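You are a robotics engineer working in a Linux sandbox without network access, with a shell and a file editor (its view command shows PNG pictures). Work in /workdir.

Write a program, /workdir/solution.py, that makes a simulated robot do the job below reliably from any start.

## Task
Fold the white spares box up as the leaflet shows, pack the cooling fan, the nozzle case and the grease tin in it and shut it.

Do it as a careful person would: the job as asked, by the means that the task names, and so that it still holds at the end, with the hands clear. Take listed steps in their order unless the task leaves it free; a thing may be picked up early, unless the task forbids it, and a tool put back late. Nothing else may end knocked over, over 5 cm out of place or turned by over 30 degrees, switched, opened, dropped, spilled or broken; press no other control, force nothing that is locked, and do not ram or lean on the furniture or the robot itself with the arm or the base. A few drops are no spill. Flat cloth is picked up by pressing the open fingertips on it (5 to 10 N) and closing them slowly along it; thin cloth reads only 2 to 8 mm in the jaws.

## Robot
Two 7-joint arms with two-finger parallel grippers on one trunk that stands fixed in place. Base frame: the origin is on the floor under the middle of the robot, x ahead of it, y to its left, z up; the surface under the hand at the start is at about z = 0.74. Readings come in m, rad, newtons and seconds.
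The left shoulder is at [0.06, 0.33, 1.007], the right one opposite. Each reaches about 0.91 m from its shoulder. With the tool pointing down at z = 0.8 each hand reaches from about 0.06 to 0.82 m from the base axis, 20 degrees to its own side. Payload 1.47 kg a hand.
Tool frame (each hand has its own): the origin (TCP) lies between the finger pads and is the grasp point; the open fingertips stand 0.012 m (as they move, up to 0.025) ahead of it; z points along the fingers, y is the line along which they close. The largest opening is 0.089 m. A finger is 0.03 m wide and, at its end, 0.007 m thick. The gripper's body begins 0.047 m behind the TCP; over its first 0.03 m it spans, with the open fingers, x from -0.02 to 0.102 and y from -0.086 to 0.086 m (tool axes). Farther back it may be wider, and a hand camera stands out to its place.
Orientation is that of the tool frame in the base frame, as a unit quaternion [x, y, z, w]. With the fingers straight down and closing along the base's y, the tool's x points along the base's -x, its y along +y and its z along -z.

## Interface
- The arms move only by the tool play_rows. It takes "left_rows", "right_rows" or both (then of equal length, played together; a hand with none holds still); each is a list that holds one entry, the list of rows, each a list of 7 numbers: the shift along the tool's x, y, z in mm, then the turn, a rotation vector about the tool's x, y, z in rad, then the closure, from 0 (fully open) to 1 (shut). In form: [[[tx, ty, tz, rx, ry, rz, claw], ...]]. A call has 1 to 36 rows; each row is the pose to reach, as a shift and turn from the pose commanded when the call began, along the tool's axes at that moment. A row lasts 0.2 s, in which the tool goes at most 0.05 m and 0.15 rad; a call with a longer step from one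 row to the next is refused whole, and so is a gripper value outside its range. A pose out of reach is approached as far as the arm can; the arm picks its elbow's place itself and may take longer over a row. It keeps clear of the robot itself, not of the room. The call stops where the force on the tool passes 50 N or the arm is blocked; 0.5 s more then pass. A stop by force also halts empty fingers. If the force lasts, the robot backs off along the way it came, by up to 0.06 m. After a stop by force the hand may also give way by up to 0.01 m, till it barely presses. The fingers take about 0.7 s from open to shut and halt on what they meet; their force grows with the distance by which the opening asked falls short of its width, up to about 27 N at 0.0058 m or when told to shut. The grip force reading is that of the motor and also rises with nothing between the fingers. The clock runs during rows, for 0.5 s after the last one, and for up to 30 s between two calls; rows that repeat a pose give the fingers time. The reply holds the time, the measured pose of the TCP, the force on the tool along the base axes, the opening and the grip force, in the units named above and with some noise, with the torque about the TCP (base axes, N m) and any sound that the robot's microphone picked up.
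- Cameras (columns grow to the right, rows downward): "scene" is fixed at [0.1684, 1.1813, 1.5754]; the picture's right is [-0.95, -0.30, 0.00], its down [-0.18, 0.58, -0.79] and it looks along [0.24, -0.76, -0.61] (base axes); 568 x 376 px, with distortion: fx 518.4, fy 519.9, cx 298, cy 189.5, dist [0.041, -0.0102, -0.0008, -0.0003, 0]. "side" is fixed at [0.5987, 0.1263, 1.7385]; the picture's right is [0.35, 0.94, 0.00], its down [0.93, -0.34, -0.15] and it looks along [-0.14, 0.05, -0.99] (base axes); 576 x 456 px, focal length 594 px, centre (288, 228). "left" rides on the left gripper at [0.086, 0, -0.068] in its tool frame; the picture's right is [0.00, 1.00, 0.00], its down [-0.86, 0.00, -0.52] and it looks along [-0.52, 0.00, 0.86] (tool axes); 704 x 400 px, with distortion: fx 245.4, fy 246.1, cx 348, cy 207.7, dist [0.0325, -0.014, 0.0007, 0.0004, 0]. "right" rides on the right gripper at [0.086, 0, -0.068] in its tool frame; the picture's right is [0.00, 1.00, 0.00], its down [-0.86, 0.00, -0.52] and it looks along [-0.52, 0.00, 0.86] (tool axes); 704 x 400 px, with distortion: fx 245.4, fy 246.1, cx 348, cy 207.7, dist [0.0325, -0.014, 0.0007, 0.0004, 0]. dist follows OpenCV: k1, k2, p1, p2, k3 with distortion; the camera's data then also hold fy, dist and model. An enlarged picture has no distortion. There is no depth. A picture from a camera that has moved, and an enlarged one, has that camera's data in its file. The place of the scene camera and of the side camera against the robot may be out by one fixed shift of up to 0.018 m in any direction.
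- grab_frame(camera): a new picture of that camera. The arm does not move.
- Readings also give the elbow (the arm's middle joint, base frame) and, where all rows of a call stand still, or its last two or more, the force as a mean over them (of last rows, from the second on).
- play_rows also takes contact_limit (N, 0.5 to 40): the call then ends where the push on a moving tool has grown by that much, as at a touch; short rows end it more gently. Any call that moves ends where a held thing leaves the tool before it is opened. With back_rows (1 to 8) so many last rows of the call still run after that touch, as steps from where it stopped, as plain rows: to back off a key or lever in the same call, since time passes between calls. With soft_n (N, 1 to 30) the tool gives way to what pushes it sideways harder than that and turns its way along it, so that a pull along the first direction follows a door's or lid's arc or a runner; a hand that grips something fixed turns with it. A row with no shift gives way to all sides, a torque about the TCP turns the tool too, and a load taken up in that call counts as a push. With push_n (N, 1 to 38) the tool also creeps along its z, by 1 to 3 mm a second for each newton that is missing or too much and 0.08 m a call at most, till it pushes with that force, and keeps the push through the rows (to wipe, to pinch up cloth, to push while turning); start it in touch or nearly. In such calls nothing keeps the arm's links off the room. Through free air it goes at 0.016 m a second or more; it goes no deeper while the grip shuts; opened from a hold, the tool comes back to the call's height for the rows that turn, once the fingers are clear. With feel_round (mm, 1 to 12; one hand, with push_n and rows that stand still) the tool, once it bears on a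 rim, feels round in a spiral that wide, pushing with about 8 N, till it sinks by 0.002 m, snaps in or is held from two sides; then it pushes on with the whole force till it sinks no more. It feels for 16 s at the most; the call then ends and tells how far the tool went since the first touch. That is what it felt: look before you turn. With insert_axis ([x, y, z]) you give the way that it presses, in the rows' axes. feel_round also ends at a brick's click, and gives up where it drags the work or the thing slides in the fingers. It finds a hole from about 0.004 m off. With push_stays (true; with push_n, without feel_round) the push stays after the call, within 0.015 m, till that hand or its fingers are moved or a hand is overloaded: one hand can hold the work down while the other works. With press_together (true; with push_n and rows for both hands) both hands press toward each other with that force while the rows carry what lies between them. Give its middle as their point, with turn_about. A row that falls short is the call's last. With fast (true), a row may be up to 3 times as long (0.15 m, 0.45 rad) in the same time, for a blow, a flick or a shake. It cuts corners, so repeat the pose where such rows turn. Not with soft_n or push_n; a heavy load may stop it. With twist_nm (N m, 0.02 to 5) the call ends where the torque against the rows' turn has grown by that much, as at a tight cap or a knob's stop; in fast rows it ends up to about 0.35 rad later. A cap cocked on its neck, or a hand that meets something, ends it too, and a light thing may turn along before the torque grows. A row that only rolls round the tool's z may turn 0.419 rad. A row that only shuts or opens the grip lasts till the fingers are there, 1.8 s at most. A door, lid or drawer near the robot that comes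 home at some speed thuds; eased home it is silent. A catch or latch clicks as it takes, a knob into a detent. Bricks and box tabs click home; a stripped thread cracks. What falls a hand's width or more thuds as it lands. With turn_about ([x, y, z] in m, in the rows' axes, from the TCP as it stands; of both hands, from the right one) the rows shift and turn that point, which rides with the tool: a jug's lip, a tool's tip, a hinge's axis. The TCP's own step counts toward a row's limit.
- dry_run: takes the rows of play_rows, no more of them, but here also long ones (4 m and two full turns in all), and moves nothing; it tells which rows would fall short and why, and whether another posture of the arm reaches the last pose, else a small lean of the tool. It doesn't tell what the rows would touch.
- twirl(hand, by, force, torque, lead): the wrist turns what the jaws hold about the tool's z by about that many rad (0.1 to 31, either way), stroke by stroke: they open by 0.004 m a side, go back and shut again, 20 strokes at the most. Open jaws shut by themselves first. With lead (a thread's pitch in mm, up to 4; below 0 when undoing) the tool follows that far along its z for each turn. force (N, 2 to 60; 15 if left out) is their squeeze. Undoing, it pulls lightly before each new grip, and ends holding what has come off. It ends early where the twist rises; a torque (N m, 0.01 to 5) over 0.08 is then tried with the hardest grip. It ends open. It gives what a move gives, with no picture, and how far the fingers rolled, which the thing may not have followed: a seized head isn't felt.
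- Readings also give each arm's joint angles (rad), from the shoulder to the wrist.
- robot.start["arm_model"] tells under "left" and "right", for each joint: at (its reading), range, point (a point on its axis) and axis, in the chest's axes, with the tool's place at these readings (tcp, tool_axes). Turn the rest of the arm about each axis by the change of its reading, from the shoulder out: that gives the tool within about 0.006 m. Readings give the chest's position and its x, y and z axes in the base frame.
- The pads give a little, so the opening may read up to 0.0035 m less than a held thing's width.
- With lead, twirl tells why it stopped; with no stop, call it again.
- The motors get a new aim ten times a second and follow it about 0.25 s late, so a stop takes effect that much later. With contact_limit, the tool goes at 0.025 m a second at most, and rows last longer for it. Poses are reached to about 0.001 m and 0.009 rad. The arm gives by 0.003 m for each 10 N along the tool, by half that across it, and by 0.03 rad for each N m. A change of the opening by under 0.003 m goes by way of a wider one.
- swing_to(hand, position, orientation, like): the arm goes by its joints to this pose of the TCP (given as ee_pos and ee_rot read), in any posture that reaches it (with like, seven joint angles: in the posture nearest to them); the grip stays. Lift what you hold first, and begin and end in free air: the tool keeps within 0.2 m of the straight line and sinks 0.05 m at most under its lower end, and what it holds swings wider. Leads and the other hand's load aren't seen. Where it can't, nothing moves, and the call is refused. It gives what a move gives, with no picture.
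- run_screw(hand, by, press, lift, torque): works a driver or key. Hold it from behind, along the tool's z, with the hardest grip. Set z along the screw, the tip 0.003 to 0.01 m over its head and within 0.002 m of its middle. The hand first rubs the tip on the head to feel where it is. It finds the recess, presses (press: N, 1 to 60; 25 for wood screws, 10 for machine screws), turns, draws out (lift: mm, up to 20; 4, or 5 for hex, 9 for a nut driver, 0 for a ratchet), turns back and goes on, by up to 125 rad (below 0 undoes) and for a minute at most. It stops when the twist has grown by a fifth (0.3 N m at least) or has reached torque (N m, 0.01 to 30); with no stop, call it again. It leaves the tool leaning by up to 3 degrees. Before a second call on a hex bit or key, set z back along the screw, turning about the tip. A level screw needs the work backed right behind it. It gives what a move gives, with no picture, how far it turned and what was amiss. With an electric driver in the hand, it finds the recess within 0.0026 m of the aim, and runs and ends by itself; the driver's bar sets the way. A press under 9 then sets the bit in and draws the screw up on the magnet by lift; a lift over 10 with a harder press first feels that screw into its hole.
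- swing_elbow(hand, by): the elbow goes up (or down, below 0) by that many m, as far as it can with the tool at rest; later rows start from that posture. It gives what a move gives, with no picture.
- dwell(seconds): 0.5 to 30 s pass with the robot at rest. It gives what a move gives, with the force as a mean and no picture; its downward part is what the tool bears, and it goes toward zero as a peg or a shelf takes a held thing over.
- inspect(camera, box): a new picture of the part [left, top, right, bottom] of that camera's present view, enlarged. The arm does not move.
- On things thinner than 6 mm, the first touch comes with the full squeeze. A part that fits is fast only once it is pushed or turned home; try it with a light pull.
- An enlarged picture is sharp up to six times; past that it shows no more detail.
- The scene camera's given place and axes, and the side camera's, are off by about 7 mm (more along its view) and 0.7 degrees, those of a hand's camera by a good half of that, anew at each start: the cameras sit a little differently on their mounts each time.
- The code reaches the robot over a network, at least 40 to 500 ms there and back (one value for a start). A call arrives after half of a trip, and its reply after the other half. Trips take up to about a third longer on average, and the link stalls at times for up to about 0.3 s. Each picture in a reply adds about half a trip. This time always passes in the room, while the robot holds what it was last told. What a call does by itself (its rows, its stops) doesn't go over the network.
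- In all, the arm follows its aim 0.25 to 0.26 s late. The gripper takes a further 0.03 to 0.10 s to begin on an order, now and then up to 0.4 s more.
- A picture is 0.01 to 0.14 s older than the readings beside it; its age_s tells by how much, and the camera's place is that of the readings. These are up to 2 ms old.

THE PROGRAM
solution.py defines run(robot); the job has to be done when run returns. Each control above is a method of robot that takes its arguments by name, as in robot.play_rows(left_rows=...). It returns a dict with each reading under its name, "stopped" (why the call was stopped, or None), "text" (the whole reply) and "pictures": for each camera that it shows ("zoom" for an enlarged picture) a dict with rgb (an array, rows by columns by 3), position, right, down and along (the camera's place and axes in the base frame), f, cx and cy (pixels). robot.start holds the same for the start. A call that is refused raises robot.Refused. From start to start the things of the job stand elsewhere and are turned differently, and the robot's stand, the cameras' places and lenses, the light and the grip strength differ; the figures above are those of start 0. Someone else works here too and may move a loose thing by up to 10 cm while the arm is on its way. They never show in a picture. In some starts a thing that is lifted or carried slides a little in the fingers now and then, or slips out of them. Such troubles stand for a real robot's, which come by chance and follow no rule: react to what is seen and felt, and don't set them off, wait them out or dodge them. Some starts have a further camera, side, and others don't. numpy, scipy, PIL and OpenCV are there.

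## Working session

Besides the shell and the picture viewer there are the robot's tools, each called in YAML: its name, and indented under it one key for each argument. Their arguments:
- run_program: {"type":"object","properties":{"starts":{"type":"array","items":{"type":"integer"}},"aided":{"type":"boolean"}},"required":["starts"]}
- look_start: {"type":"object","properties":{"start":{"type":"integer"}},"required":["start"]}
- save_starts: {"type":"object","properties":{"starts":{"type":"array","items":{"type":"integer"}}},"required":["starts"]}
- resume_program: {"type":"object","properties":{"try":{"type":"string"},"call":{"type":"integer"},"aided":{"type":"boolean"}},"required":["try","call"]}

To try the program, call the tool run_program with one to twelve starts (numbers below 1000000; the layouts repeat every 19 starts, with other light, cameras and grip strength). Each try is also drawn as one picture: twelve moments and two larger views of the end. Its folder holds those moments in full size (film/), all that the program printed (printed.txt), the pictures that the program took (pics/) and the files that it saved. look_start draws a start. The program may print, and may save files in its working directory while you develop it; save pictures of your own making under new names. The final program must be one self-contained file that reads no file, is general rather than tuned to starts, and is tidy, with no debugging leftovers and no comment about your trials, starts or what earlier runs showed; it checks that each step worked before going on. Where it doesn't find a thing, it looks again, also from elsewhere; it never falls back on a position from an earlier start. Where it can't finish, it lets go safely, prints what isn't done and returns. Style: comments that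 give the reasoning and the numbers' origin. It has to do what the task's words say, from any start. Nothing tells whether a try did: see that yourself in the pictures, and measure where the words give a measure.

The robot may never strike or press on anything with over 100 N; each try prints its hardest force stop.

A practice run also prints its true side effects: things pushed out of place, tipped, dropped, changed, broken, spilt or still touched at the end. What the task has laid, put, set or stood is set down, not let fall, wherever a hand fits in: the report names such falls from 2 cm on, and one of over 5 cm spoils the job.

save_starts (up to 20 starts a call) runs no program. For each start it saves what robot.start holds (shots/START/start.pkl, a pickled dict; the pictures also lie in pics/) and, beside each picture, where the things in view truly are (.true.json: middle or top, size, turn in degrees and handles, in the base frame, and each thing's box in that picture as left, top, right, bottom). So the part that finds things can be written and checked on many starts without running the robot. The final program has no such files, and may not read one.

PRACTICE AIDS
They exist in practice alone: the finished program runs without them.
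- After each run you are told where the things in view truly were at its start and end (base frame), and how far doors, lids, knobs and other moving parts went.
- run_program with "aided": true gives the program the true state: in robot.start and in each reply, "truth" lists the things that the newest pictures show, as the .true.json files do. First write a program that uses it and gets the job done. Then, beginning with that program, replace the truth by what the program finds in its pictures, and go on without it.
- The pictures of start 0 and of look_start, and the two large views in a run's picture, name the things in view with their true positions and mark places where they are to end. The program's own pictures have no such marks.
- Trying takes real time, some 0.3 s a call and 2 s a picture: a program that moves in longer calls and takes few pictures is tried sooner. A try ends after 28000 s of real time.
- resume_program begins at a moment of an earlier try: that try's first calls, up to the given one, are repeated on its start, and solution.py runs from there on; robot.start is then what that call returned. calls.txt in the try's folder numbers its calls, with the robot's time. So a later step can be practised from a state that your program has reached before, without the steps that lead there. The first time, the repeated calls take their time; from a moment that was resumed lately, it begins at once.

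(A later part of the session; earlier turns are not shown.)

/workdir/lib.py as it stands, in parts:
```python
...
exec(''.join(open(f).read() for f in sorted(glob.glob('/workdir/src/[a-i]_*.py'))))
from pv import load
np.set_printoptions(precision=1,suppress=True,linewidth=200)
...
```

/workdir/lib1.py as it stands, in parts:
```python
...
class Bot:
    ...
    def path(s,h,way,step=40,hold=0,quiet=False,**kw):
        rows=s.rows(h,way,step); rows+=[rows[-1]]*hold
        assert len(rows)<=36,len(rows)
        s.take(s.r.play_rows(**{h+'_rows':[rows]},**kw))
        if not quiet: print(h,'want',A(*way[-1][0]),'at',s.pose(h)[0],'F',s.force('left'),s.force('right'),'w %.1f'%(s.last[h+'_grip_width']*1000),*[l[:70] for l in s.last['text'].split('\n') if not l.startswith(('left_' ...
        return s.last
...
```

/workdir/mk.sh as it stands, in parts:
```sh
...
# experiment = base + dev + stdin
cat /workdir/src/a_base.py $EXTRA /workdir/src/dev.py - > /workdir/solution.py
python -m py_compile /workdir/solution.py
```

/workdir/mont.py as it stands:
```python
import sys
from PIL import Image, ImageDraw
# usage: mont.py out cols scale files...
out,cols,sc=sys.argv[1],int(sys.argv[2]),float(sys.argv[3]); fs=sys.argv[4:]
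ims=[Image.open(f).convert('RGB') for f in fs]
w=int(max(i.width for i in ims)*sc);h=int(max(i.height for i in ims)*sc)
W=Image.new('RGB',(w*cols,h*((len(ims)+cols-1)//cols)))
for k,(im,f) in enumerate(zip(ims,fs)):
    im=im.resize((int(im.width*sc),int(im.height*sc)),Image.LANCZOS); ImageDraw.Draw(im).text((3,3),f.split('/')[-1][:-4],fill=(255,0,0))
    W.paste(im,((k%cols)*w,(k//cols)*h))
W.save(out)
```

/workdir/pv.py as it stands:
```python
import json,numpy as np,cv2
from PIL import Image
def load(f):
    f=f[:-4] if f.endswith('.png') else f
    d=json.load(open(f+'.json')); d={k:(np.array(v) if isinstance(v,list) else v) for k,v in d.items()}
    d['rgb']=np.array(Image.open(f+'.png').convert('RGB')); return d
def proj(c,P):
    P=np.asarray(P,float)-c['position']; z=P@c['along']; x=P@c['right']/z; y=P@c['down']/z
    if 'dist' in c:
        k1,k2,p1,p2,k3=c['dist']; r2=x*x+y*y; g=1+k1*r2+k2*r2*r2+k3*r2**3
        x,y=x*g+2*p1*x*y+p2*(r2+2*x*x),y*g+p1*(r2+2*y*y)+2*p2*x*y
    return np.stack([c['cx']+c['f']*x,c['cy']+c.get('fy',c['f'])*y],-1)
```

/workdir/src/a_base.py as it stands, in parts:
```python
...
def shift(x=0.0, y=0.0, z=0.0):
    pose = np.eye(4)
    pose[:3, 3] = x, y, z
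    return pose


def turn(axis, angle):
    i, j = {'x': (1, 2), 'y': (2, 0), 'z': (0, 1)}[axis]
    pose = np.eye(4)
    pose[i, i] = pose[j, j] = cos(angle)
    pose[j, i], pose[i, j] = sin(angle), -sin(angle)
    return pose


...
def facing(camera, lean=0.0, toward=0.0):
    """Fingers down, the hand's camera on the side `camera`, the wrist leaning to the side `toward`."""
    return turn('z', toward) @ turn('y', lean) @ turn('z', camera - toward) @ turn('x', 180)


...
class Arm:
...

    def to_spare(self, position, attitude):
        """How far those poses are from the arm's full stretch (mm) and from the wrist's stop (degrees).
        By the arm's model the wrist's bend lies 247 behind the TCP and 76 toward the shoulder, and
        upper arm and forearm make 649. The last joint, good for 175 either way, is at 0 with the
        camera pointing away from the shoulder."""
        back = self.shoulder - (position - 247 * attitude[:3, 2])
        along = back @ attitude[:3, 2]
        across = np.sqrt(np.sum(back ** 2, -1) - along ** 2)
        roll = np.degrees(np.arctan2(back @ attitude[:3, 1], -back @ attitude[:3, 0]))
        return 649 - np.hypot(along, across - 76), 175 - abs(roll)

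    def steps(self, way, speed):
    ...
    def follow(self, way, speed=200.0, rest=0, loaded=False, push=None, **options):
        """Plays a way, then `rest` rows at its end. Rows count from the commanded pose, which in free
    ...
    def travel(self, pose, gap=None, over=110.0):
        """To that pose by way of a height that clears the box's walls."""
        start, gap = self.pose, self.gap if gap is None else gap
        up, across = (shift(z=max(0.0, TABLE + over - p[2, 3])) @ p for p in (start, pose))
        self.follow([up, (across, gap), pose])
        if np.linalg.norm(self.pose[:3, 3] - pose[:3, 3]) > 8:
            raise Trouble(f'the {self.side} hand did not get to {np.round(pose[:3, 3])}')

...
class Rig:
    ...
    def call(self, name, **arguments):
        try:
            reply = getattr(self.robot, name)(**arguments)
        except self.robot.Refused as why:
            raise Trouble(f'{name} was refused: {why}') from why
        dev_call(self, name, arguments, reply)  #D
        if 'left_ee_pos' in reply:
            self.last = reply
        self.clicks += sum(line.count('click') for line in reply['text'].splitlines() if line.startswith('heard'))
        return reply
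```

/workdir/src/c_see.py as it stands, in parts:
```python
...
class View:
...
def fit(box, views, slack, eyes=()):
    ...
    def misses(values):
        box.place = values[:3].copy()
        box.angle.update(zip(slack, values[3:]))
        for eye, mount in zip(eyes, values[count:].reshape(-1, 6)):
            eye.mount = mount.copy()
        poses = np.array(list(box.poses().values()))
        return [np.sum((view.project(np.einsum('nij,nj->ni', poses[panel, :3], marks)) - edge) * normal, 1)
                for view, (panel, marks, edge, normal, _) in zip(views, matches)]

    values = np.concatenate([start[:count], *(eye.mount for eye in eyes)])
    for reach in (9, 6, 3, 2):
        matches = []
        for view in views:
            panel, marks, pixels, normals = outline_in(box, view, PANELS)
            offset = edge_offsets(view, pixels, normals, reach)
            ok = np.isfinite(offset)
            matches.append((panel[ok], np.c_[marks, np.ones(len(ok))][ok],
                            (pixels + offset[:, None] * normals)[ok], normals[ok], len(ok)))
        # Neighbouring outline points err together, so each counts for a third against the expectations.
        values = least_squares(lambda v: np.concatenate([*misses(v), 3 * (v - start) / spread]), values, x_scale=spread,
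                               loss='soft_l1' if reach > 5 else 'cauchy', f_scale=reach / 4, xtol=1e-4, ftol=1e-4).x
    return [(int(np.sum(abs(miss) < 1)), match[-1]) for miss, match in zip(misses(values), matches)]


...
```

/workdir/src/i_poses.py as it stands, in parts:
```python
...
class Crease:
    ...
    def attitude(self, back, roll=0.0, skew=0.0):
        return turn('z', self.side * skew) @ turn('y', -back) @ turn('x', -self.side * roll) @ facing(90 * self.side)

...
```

```bash
cd /workdir; cat runs/046_start11/log.txt | cut -c1-230
```

```text
===== survey call 0 t 0.0 [ 0.5  0.   0.1  1.9 -0.   1.2 -2.5] [-1.4 -0.5  1.1  2.1  0.4  1.3  2.6]
17 t43 survey [(412, 428), (409, 426), (379, 383), (373, 398), (399, 418), (375, 391)] [ 0.2 -0.3  0.3 -2.5 -0.7  1.1] [-0.6 -0.2  0.3 -0.5 -2.1 -1.5] 
===== fold_sides call 17 t 43.4 [-0.1 -0.6 -0.3  2.2 -0.2  1.5 -0.3] [ 0.5 -0.9 -0.6  2.2 -0.5  1.7  0. ]
19 t55 look right -150 0 383/385 [422.3   7.7   0.4] err [ 1.3 -0.3 -0.6] 
19 t55 ease -0.52 {'nozzle case': array([ 314.4, -221.7,   66. ]), 'cooling fan': array([ 448.7, -219.5,   38.7]), 'grease tin': array([ 619.9, -158.6,  180. ])} 
19 t55 goal [410.  26.   0.] 
22 t68 look left None 0 223/310 [422.3   5.9   0.6] err [ 1.3 -2.1 -0.4] 
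26 t78 drag from [-1.7  0.2  6.3] [-1.1 -0.2  6.7] 
27 t79 drag to [ 1.  -2.   5.2] [ 3.1 -1.6  5.4] 
32 t90 look right -150 0 312/320 [416.3  23.3   0.4] err [ 0.3 -0.7 -0.6] 
32 t90 ease 0.55 {'nozzle case': array([ 314.3, -221.1,   65.9]), 'cooling fan': array([ 448.8, -219. ,   37.6]), 'grease tin': array([ 620.1, -159.1,   45. ])} 
34 t94 look right None 0 324/342 [416.2  23.8   0.4] err [ 0.2 -0.2 -0.6] 
40 t106 look left 130 0 320/329 [417.1  23.9   0.5] err [ 0.1 -0.1 -0.5] 
40 t106 hold [ 1.6  0.7 -0.1] [ 0.4 -0.9 31.6] 
44 t115 landed [-57.   -0.3] [-1.5  2.9  5.7] 
45 t117 edge [-50.1   0.3] [-5.9  0.8  9.3] 
46 t119 lift [-47.7   6.2] [-8.2 -1.5 -0.1] ls=7
47 t120 roll [-53.9   4.7] [-18.    4.6  31. ] ls=4
48 t124 up [-41.8  30.2] [-0.1  0.5  0.5] ls=0
51 t129 look left 130 0 332/358 [419.7  24.9  -0.1] err [ 0.7 -1.1 -0.1] 
56 t139 landed [-56.3   0.1] [-0.1  0.6  4.3] 
57 t142 edge [-49.    0.2] [-6.6 -0.5  8.9] 
58 t143 lift [-47.8   6.2] [-8.4 -2.7 -1. ] ls=7
59 t145 roll [-48.8   7.7] [-11.4  -1.3   0.9] 
60 t147 up [-34.4  35. ] [-8.4  1.5  2.2] ls=45
62 t183 held [-3.9  0.5  9.2] lbe=-36 lfe=-36 ls=148
65 t188 look left 130 0 244/292 [420.9  24.2  -0.9] err [-0.1 -1.8  0.1] ls 89/89 lfe -21/-18 lbe -18/-18
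69 t198 landed [-56.4   0.1] [-0.9 -0.9  3.6] lbe=-18 lfe=-18 ls=89
70 t200 edge [-48.3   0.5] [-9.5  2.9  2. ] 
71 t202 lift [-47.   5.] [-9.1  1.9 -0.7] rs=6
72 t203 roll [-46.9   7.1] [-9.6 -0.3  0. ] 
73 t206 up [-34.3  35.1] [-7.6 -2.9  2.3] rs=43
75 t241 held [-4.6 -1.7  9.2] rbe=-28 rfe=-28 rs=147
78 t247 look left 130 0 213/263 [419.1  24.5   0.2] err [ 0.1 -1.5  0.2] ls 89/89 lfe -21/-18 lbe -18/-18 rs 88/88 rfe -33/-13 rbe -13/-13
===== fold_ears call 78 t 247.3 [-1.4  0.6  2.   2.2 -0.6  1.2  2.5] [ 0.7  0.3 -0.1  2.4  1.4  0.5 -0.7]
82 t274 ear held [-0.1  0.4 -0.2] rbe=163 rfe=-13 rs=80
85 t279 look left 70 0 265/296 [419.3  25.1   0.4] err [ 0.3 -0.9  0.4] ls 89/89 lfe -21/-18 lbe -18/-18 rs 80/80 rfe -15/-13 rbe 96/98
89 t304 ear held [ 0.2 -0.4  0.6] lbe=162 ls=82 rbe=98
92 t309 look left 70 0 288/310 [419.2  25.3   0.3] err [ 0.2 -0.7  0.3] ls 82/82 lfe -19/-18 lbe 96/97 rs 80/80 rfe -15/-13 rbe 97/98
97 t321 look left None 0 236/299 [415.8  21.   -0.1] err [ 0.8 -2.  -0.1] ls 84/82 lfe -20/-18 lbe 97/97 rs 80/80 rfe -15/-13 rbe 98/98
105 t337 look right -110 0 287/323 [416.2  21.8  -0.2] err [ 0.2 -0.2 -0.2] ls 81/82 lfe -20/-18 lbe 102/97 rs 80/80 rfe -14/-13 rbe 102/98
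105 t337 hold [-0.  -2.1 -0.2] [-0.7 -0.7 29.8] lbe=97
109 t362 ear held [-0.9 -0.2  0.6] rfe=164 rs=78
112 t367 look right -70 0 299/330 [416.3  21.8  -0.3] err [ 0.3 -0.2 -0.3] ls 81/82 lfe -19/-18 lbe 102/97 rs 78/78 rfe 98/98 rbe 101/98
118 t379 look right -70 0 292/328 [416.   21.8  -0.5] err [ 1.  -0.2 -0.5] ls 81/82 lfe -19/-18 lbe 102/97 rs 88/88 rfe 98/98 rbe 101/98
122 t404 ear held [ 0.5 -0.3  0.3] lfe=167 ls=80 rfe=98 rs=88
125 t409 look right -70 0 277/321 [415.9  21.7  -0.5] err [ 0.9 -0.3 -0.5] ls 80/80 lfe 99/100 lbe 102/97 rs 88/88 rfe 98/98 rbe 102/98
131 t422 look right -70 0 268/317 [416.9  21.8  -0.2] err [ 0.9 -0.2 -0.2] ls 89/89 lfe 99/100 lbe 102/97 rs 88/88 rfe 98/98 rbe 102/98
===== lock_front call 131 t 422.0 [-0.9  1.   1.2  2.4 -1.2  0.4  1.1] [-0.1 -0.1  0.7  2.1  0.   1.1  2.2]
135 t432 landed [-110.2    0.3] [-1.7  2.9  5.2] lfe=100 ls=89
136 t435 edge [-103.6    0.4] [-2.7 -0.   6. ] 
137 t436 lift [-102.1    6.3] [-6.5 -2.2 -0.2] fw=2
138 t438 roll [-102.9    7.7] [-8.8 -0.2 -0.5] 
139 t440 up [-82.2  59.8] [-4.9  1.1  1.4] fw=23 iw=12 wt=14
143 t451 look right -110 0 173/277 [416.9  21.5  -0.1] err [ 0.9 -0.5 -0.1] fw 48/48 wt 15/16 iw 1/1 ls 89/89 lfe 99/100 lbe 102/97 rs 87/88 rfe 97/98 rbe 102/98
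147 t463 over 95 [-1.2 -2.   5. ] 47.4 fw=91 wt=81
148 t465 over 153 [ 0.6 -1.9  7.5] 29.1 iw=48 lfe=93 ls=92 rfe=93 rs=92 wt=98
149 t466 down [-0.3  0.5  3.1] 33.3 
150 t468 down [-0.2  2.4  0. ] 35.9 
151 t470 down [-0.5  2.9  1.8] 38.5 fw=89 iw=46 lfe=91 rfe=91
152 t472 close [ 1.3  4.2 -0.9] 30.3 iw=57
153 t473 close [ 1.9  6.  -4.6] 25.8 iw=64 wt=96
154 t474 close [ 0.9  4.3 -1.2] 20.0 iw=88 rs=90 wt=80
155 t476 close [0.4 1.2 0.1] 12.1 iw=107 wt=70
156 t477 close [-0.9 -0.3 -1.4] 9.3 iw=109
   TEXT heard: click, click
163 t489 seat 2 [  0.7 -77.3  50.7] fw=91 iw=89 wt=90
166 t495 look right -110 0 187/326 [418.6  21.8   0.1] err [1.6 0.8 0.1] fw 92/89 wt 90/91 iw 90/89 ls 88/91 lfe 90/90 lbe 102/97 rs 91/90 rfe 90/90 rbe 102/97
166 t495 look right -110 120 187/326 [418.6  21.8   0.1] err [1.6 0.8 0.1] fw 92/89 wt 90/91 iw 90/89 ls 88/91 lfe 90/90 lbe 102/97 rs 91/90 rfe 90/90 rbe 102/97
168 t499 look right -110 0 224/279 [417.1  20.3  -0.2] err [ 0.1 -0.7 -0.2] fw 167/89 wt 90/91 iw 90/89 ls 90/91 lfe 90/90 lbe 102/97 rs 90/90 rfe 90/90 rbe 102/97
===== fold_lid call 170 t 505.4 [-2.1  1.2  2.4  2.1 -0.7  2.   0.4] [ 0.5 -0.2  0.1  2.1  0.   1.2  2.1]
172 t507 look right -150 0 190/249 [416.2  21.5  -0.2] err [ 1.2 -0.5 -0.2] fw 167/89 wt 90/91 iw 90/89 ls 90/91 lfe 87/90 lbe 103/97 rs 90/90 rfe 87/90 rbe 102/97
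172 t507 ease 1.28 {'nozzle case': array([ 314.3, -221.3,   65.4]), 'cooling fan': array([ 448.5, -219.2,   38.7]), 'grease tin': array([ 620.1, -159. ,   45. ])} fw=89
174 t512 look right None 0 170/214 [415.5  22.1  -0.1] err [ 0.5  0.1 -0.1] fw 167 wt 90/91 iw 90/89 ls 90/91 lfe 87 lbe 97/97 rs 88/90 rfe 87 rbe 97/97
180 t524 look left 270 0 246/263 [417.   23.9  -0.2] err [ 0.  -1.1 -0.2] fw 167 wt 90/91 iw 90/89 ls 90/91 lfe 87 lbe 97/97 rs 91/90 rfe 87 rbe 97/97
180 t524 hold [ 1.4  0.4 -0.1] [ 0.6  1.  29.8] 
185 t534 landed [-48.    0.3] [-1.   1.6  4.4] ls=90
186 t536 edge [-39.9   0.4] [-4.8 -0.4  8.1] 
187 t538 lift [-38.9   4.6] [-9.5 -2.7 -1.1] llw=7
   TEXT left hand out of reach, approached as far as the arm can: row 3 (row 3: the arm would meet the robot's body; short by 0.002 m and 0.052 rad)
188 t540 roll [-37.6   6. ] [-9.7 -1.8 -0.8] 
189 t542 up [-29.3  24.5] [-14.2   3.3   3. ] llw=32
191 t563 held [-0.9 -0.9  3.5] llw=158
194 t569 look left 270 0 166/228 [416.2  22.3  -1.8] err [ 0.2 -0.7  0.2] fw 167 wt 90/91 iw 90/89 ls 90/90 llw 96/95 lfe 87 lbe 97/97 rs 91/90 rfe 87 rbe 97/97
199 t579 landed [-50.8  -0.3] [-0.8 -0.2  3.7] llw=95
200 t581 edge [-39.2   0.5] [-4.   0.1  4.3] 
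201 t583 lift [-38.3   6.3] [-8.7  0.2 -1. ] rlw=8
202 t584 roll [-38.3   8.6] [-9.3  0.3 -1.3] rlw=10
203 t587 up [-28.5  29.9] [-8.3  0.3  1.9] rlw=43
205 t608 held [-3.  -0.5  3. ] rlw=167
208 t614 look left 270 0 164/247 [416.9  22.6  -1.4] err [ 0.9 -1.4 -0.4] fw 167 wt 90/90 iw 90/89 ls 90/90 llw 96/95 lfe 87 lbe 97/97 rs 91/90 rlw 102/100 rfe 87 rbe 97/97
212 t624 landed [-50.1   0.2] [-0.  -2.4  4.5] rlw=100
213 t626 edge [-41.1   0.5] [-8.1 -0.2  5.6] 
214 t628 lift [-40.5   6.2] [-7.6  1.5 -1.3] lf=8
215 t629 roll [-41.8   7.7] [-10.   -0.6  -0.2] 
216 t632 up [-29.7  30.7] [-6.6  0.4  2. ] lf=48
217 t636 held [-1.9  0.4  2.2] lf=134
220 t642 look left 270 0 118/224 [415.5  28.1  -2.4] err [-0.5  4.1 -1.4] fw 167 wt 90/90 iw 90/89 lf 75/69 ls 90/90 llw 93/95 lfe 87 lbe 97/97 rs 91/90 rlw 105/100 rfe 87 rbe 97/97
220 t642 look left 270 120 158/232 [417.   24.6  -1.7] err [ 1.   0.6 -0.7] fw 167 wt 90/90 iw 90/89 lf 69/69 ls 90/90 llw 94/95 lfe 87 lbe 97/97 rs 91/90 rlw 104/100 rfe 87 rbe 97/97
===== end call 222 t 652.6 [-2.2  0.5  2.4  2.4 -0.3  1.2  1.9] [-0.  -0.7 -0.3  2.2 -0.2  1.5 -0.3]
```

View /workdir/runs/046_start11/film.png

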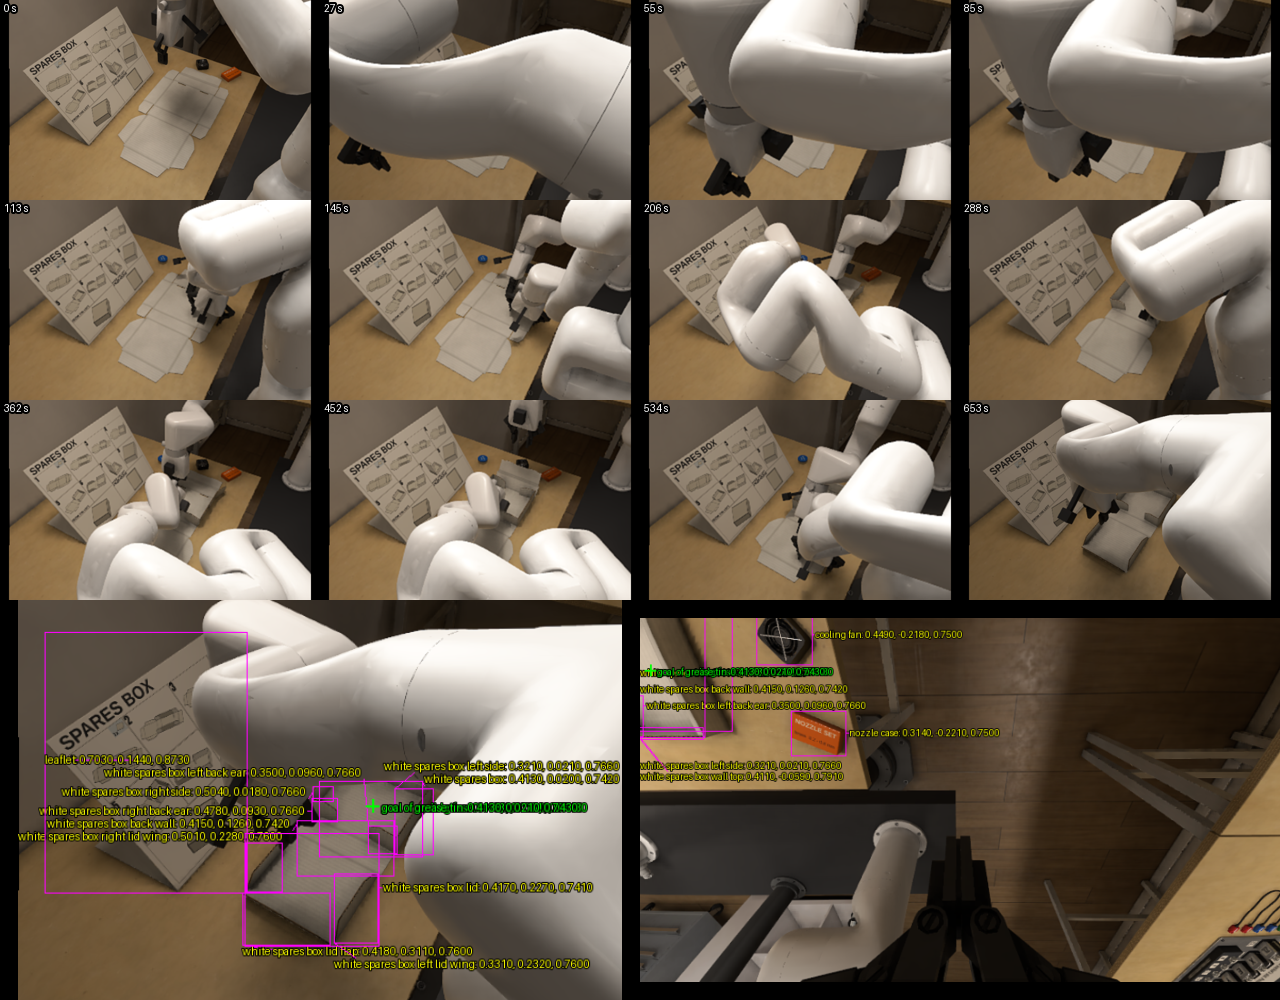

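```bash
cd /workdir; ls runs/046_start11 runs/046_start11/pics | head -90 | tr '\n' ' '; sed -n 40,50p runs/046_start11/calls.txt | cut -c1-300; python - <<'E'
import pickle
d=pickle.load(open('shots/11/start.pkl','rb'))
m=d['arm_model']
import json
print(json.dumps(m['left'])[:1500])
E
```

```text
runs/046_start11: calls.txt film film.png log.txt pics printed.txt solution.py state_end.pkl state_fold_ears.pkl state_fold_lid.pkl state_fold_sides.pkl state_lock_front.pkl state_survey.pkl  runs/046_start11/pics: 000_left.json 000_left.png 000_right.json 000_right.png 000_scene.json 000_scene.png 000_side.json 000_side.png 007_right.json 007_right.png 010_right.json 010_right.png 012_right.json 012_right.png 016_left.json 016_left.png 019_left.json 019_left.png 021_left.json 021_left.png 026_right.json 026_right.png 030_left.json 030_left.png 043_right.json 043_right.png 046_right.json 046_right.png 054_left.json 054_left.png 068_left.json 068_left.png 085_left.json 085_left.png 101_left.json 101_left.png 110_left.json 110_left.png 119_left.json 119_left.png 125_left.json 125_left.png 133_right.json 133_right.png 142_right.json 142_right.png 148_right.json 148_right.png 157_right.json 157_right.png 163_right.json 163_right.png 176_right.json 176_right.png 201_right.json 201_right.png 203_right.json 203_right.png 208_right.json 208_right.png 210_right.json 210_right.png 216_left.json 216_left.png 232_left.json 232_left.png 247_left.json 247_left.png 260_left.json 260_left.png 40 106.2 s grab_frame
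41 108.3 s play_rows
42 111.2 s play_rows
43 113.0 s play_rows
44 114.7 s play_rows
45 117.1 s play_rows
46 119.0 s play_rows
47 120.5 s play_rows
48 124.2 s play_rows
49 126.3 s play_rows
50 128.7 s play_rows
{"at": [0.46862, 0.02461, 0.12863, 1.93313, -0.00349, 1.18403, -2.54294], "range": [[-3.05433, 3.05433], [-2.02458, 2.05949], [-3.05433, 3.05433], [-0.05236, 3.15905], [-3.05433, 3.05433], [-1.65806, 3.10669], [-3.05433, 3.05433]], "point": [[0.06, 0.33, 0.0], [0.06, 0.33, 0.0], [0.0665, 0.3267, 0.2929], [0.1098, 0.2972, 0.2916], [0.3962, 0.1022, 0.2342], [0.3962, 0.1022, 0.2342], [0.459, 0.0594, 0.1372]], "axis": [[0.0, 0.0, -1.0], [0.4517, 0.8922, 0.0], [-0.022, 0.0112, -0.9997], [0.5625, 0.8268, -0.0032], [-0.7651, 0.5219, 0.3772], [0.5635, 0.8261, 0.0], [0.0, 0.0, 1.0]], "slides": [false, false, false, false, false, false, false], "tcp": [0.459, 0.0594, -0.0126], "tool_axes": [[-1.0, 0.0, 0.0], [0.0, 1.0, 0.0], [0.0, 0.0, -1.0]]}
```

```bash
cd /workdir; ls -t v | head -60 | tr '\n' ' '; cat runs/044_start11/printed.txt | cut -c1-200 | tail -32
```

```text
a.png res.pkl b.png s0.png side1.png side0.png    brace [1.8 2.1 0. ] [ 0.3 -0.5 19.1]
ear t=471 {'rbe': 165, 'lbe': 78, 'rlw': 101, 'llw': 97, 'lf': 66, 'rs': 90, 'ls': 91, 'wt': 95, 'fw': 90} [417, 36, 741] 1.0 0 [-0.3  0.9  0.3]
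ear t=496 {'rbe': 99, 'lbe': 165, 'rlw': 101, 'llw': 97, 'lf': 66, 'rs': 90, 'ls': 91, 'wt': 95, 'fw': 90} [417, 36, 741] 1.0 0 [0.8 0.3 0. ]
   brace [-7.5 -5.5  0. ] [ 0.1  0.6 26.6]
up L [192.6 175.4] [ 1.1 -0.2] R [24.6  2.9] [ 1.4 26. ] [46, 11, 59, 98] [0. 1.] 0
free L [231.1 166.6] [-1.   0.2] R [24.5  2.9] [ 1.5 24.1] [15, -1, 65, 98] [0. 1.] 0
under L [254.6  29. ] [2.8 1.1] R [24.3  2.9] [ 0.6 25.4] [18, 2, 87, 98] [0. 1.] 0
upright L [ 50.6 180.6] [1.1 0.5] R [24.2  2.9] [ 0.8 24.2] [91, 14, 66, 98] [0. 1.] 0
back L [229.1 104.6] [-0.5 -0.6] R [23.9  2.9] [ 0.7 24.8] [43, 0, 66, 98] [-1.  1.] 0
nozzle case 45.900000000000006 [-1.  -1.3 -0.6]
[-39.6   0.2   7.9] [-0.1 -0.5  0.1]
cooling fan 50.5 [ 0.4 -0.2 -0.1]
[ 40.1 -28.6   8.1] [-0.7 -0.3  0.3]
grease tin 45.0 [-0.4  0.8 -1. ]
[39.1 33.7  7.9] [ 1.  -0.5 -0.4]
upright L [ 50.7 178.5] [1.  0.4] R [-84.4  43.1] [-0.7  0.3] [91, 14, 66, 98] [ 0. -1.] 1
slid L [ 55.8 132.6] [0.3 0.9] R [-84.1  43.3] [-0.9  0.2] [91, 18, 66, 98] [ 0. -1.] 0
40 L [ 17.3 108.7] [1.7 0.5] R [-84.3  43.3] [-0.5  0.9] [91, 48, 66, 98] [ 0. -1.] 0
24 L [ 5.2 90.2] [0.7 0.7] R [-83.9  43.3] [-0.7  0.1] [91, 62, 66, 98] [ 0. -1.] 0
touch L [ 5.1 89.6] [0.1 0.8] R [-79.4  96.2] [-0.5 -0.3] [91, 63, 73, 98] [ 0. -1.] 0
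100 L [ 5.4 89.6] [0.8 0.6] R [-66.8  86.3] [-1.2  1. ] [88, 66, 96, 98] [0. 0.] 0
118 L [ 5.3 89.5] [1.7 0.7] R [-58.1  84.1] [-2.4  1.1] [88, 66, 111, 98] [0. 0.] 0
down L [ 5.2 89.8] [1.2 1.2] R [-60.8  70.7] [-0.9 -0.6] [88, 66, 106, 98] [0. 0.] 0
down L [ 5.1 89.8] [0.5 1.4] R [-63.5  59.2] [-0.6  0.2] [89, 66, 95, 98] [0. 0.] 0
B down L [ 4.  66.1] [2.4 5.2] R [-64.1  58.8] [-1.6  0.6] [87, 82, 107, 94] [0. 1.] 0
R out L [ 3.8 65.2] [0.8 1.1] R [-99.5 104.9] [ 0.3 -0.1] [87, 83, 92, 94] [0. 1.] 0
L off L [ 24.4 145.2] [-1.4  0.4] R [-99.3 104.7] [ 0.5 -0.4] [87, 83, 92, 94] [0. 1.] 0
R down L [ 24.4 145. ] [-0.3 -0.6] R [-38.7  57.4] [0.6 0.9] [87, 90, 89, 94] [0. 1.] 0
R press L [ 24.4 145.1] [0.  0.4] R [-38.9  45.7] [-1.7  4.6] [88, 95, 85, 94] [0. 1.] 0
held L [ 24.4 145.1] [0.5 0.1] R [-38.4  45.7] [-0.2  5.9] [88, 95, 85, 94] [0. 1.] 0
R off L [ 24.4 145. ] [ 0.4 -0.4] R [-38.6 103.1] [ 0.3 -1. ] [88, 95, 85, 90] [0. 1.] 0
rest L [ 24.4 145.1] [0.4 0.2] R [-38.6 102.6] [-0.5 -0.2] [88, 95, 85, 90] [0. 1.] 0
```

```bash
cd /workdir; ls -t pics | head; python - <<'E'
import glob,os
fs=sorted(glob.glob('runs/00[1-4]*/pics/*zoom*.png'))
print(fs[:20])
E
python mont.py v/a.png 2 0.9 $(ls runs/044_start11/pics/*.png | tail -3) runs/044_start11/film/$(ls runs/044_start11/film | tail -1)
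```

```text
['runs/002_start2/pics/003_zoom.png', 'runs/002_start2/pics/004_zoom.png', 'runs/002_start2/pics/005_zoom.png', 'runs/002_start2/pics/006_zoom.png', 'runs/003_start2/pics/003_zoom.png', 'runs/003_start2/pics/004_zoom.png', 'runs/003_start2/pics/005_zoom.png', 'runs/003_start2/pics/006_zoom.png', 'runs/003_start2/pics/007_zoom.png', 'runs/004_start2/pics/002_zoom.png', 'runs/004_start2/pics/003_zoom.png', 'runs/004_start2/pics/004_zoom.png', 'runs/004_start2/pics/005_zoom.png', 'runs/004_start2/pics/009_zoom.png', 'runs/004_start2/pics/010_zoom.png', 'runs/004_start2/pics/011_zoom.png', 'runs/004_start2/pics/014_zoom.png', 'runs/004_start2/pics/015_zoom.png', 'runs/004_start2/pics/016_zoom.png', 'runs/004_start2/pics/020_zoom.png']
```

View /workdir/v/a.png

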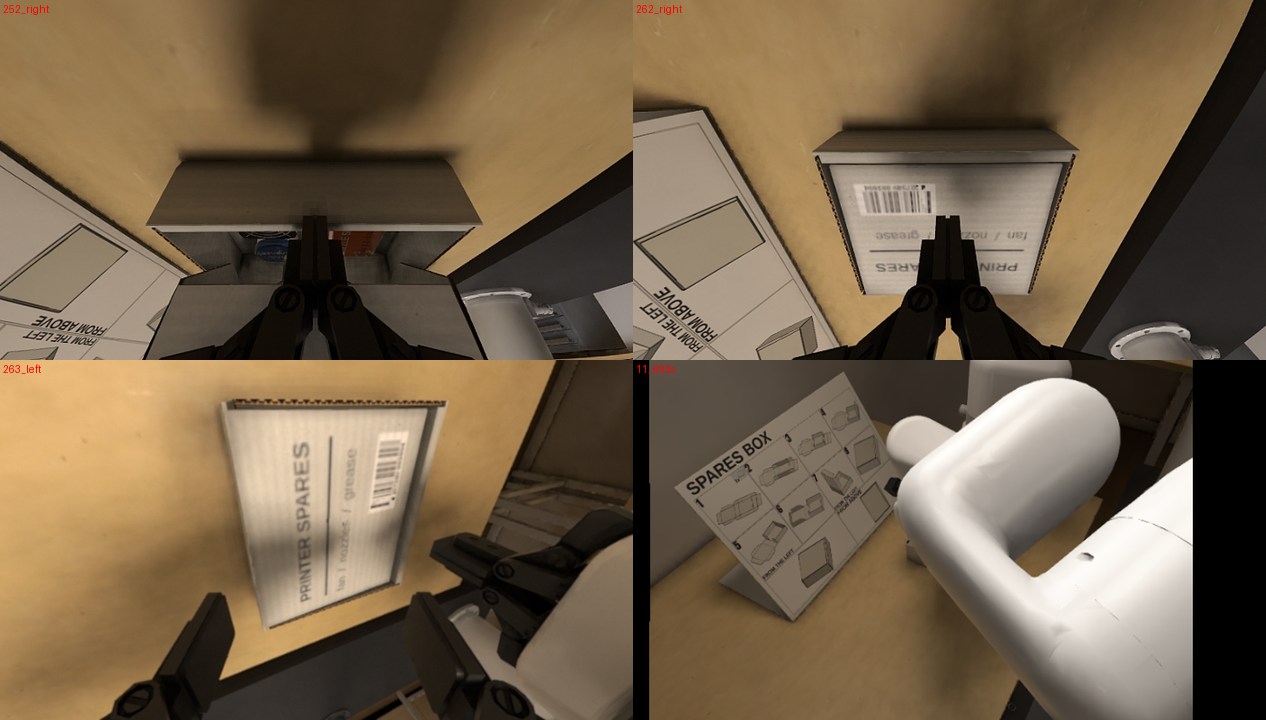

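```bash
cd /workdir; python mont.py v/a.png 3 0.3 runs/003_start2/pics/*zoom.png runs/002_start2/pics/*zoom.png; python -c "
from PIL import Image;print(Image.open('v/a.png').size, Image.open('runs/003_start2/pics/003_zoom.png').size)"
```

```text
(633, 408) (704, 397)
```

View /workdir/v/a.png

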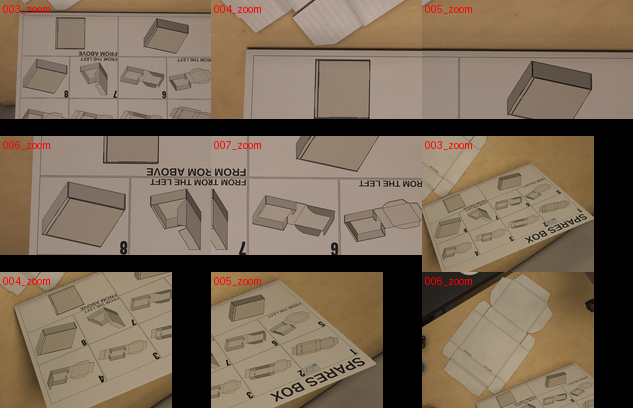

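```bash
cd /workdir; python - <<'E'
from PIL import Image
a=Image.open('runs/002_start2/pics/003_zoom.png').rotate(208,expand=True,resample=Image.BICUBIC); b=Image.open('runs/003_start2/pics/003_zoom.png').rotate(180)
a=a.resize((int(a.width*1.3),int(a.height*1.3)),Image.LANCZOS)
a=a.crop((150,150,1000,750))
W=Image.new('RGB',(a.width+b.width,a.height)); W.paste(a,(0,0)); W.paste(b,(a.width,0)); W.save('v/a.png')
E
```

```text
(no output)
```

View /workdir/v/a.png

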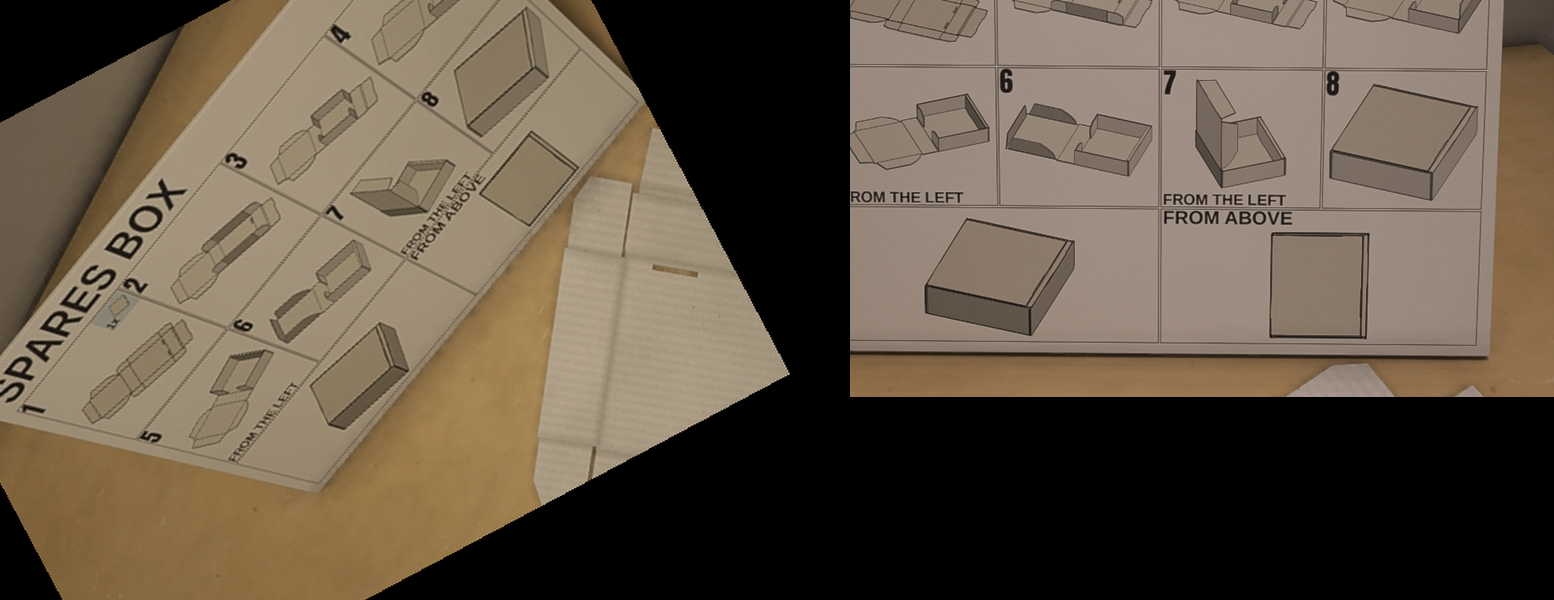

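```bash
cd /workdir; python - <<'E'
import re
def sub(f,a,b,n=1):
    s=open(f).read(); assert s.count(a)>=1,(f,a); open(f,'w').write(s.replace(a,b) if n==0 else s.replace(a,b,n))
# fit: robust loss only on edges
sub('src/c_see.py','''        # Neighbouring outline points err together, so each counts for a third against the expectations.
        values = least_squares(lambda v: np.concatenate([*misses(v), 3 * (v - start) / spread]), values, x_scale=spread,
                               loss='soft_l1' if reach > 5 else 'cauchy', f_scale=reach / 4, xtol=1e-4, ftol=1e-4).x
''','''        values = least_squares(costs, values, x_scale=spread, xtol=1e-4, ftol=1e-4, args=(reach / 4,)).x
''')
sub('src/c_see.py','''    values = np.concatenate([start[:count]''','''    def costs(values, scale):
        """Far misses count less (Cauchy). Neighbouring points err together, so each counts a third."""
        miss = np.concatenate(misses(values))
        return np.r_[np.sign(miss) * scale * np.sqrt(np.log1p((miss / scale) ** 2)), 3 * (values - start) / spread]

    values = np.concatenate([start[:count]''')
sub('src/a_base.py','''    def to_spare(self, position, attitude):
        """How far those poses are from the arm's full stretch (mm) and from the wrist's stop (degrees).
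        By the arm's model the wrist's bend lies 247 behind the TCP and 76 toward the shoulder, and
        upper arm and forearm make 649. The last joint, good for 175 either way, is at 0 with the
        camera pointing away from the shoulder."""
        back = self.shoulder - (position - 247 * attitude[:3, 2])
        along = back @ attitude[:3, 2]
        across = np.sqrt(np.sum(back ** 2, -1) - along ** 2)
        roll = np.degrees(np.arctan2(back @ attitude[:3, 1], -back @ attitude[:3, 0]))
        return 649 - np.hypot(along, across - 76), 175 - abs(roll)
''','''    def posture(self, position, attitude):
        """For those tool poses, the stretch from shoulder to wrist and the angle of the last joint. By
        the arm's model the wrist's bend lies 247 behind the TCP and 76 toward the shoulder, and the
        last joint is at 0 with the camera pointing away from the shoulder."""
        back = self.shoulder - (position - 247 * attitude[:3, 2])
        along = back @ attitude[:3, 2]
        across = np.sqrt(np.sum(back ** 2, -1) - along ** 2)
        return np.hypot(along, across - 76), np.degrees(np.arctan2(back @ attitude[:3, 1], -back @ attitude[:3, 0]))

    def to_spare(self, position, attitude):
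        """How far those poses are from the full stretch of 649 and from the last joint's stop at 175."""
        stretch, roll = self.posture(position, attitude)
        return 649 - stretch, 175 - abs(roll)

    def between(self, start, goal):
        """A pose halfway, turned the way round that keeps the last joint off its stop."""
        roll = self.posture(goal[:3, 3], goal)[1] - self.posture(start[:3, 3], start)[1]
        pose = start @ turn('z', roll / 2)
        pose[:3, 3] = (start[:3, 3] + goal[:3, 3]) / 2
        return [pose] if abs(roll) > 100 else []
''')
sub('src/a_base.py','self.follow([up, (across, gap), pose])','self.follow([up, *self.between(up, across), (across, gap), pose])')
E
python - <<'E'
exec(open('/workdir/lib.py').read().replace('from pv import load','import sys; sys.path.insert(0,"/workdir"); from pv import load'))
class R: last={'left_ee_pos':[0,0,0],'left_ee_rot':[0,1,0,0],'right_ee_pos':[0,0,0],'right_ee_rot':[0,1,0,0]}
for side in('left','right'):
    a=Arm(R,side); p=shift(450,100,900)
    for c in (-90,0,90): 
        q=p@facing(c); print(side,c,a.posture(q[:3,3],q), a.posture(q[:3,3],q@turn('z',10))[1])
E
```

```text
left -90 (np.float64(401.93914085363184), np.float64(59.47029410006589)) 69.4702941000659
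left 0 (np.float64(401.9391408536318), np.float64(-30.52970589993411)) -20.52970589993411
left 90 (np.float64(401.9391408536317), np.float64(-120.52970589993411)) -110.52970589993411
right -90 (np.float64(523.5813349766244), np.float64(137.7927023657133)) 147.79270236571327
right 0 (np.float64(523.5813349766242), np.float64(47.79270236571328)) 57.79270236571328
right 90 (np.float64(523.5813349766242), np.float64(-42.20729763428672)) -32.20729763428672
```

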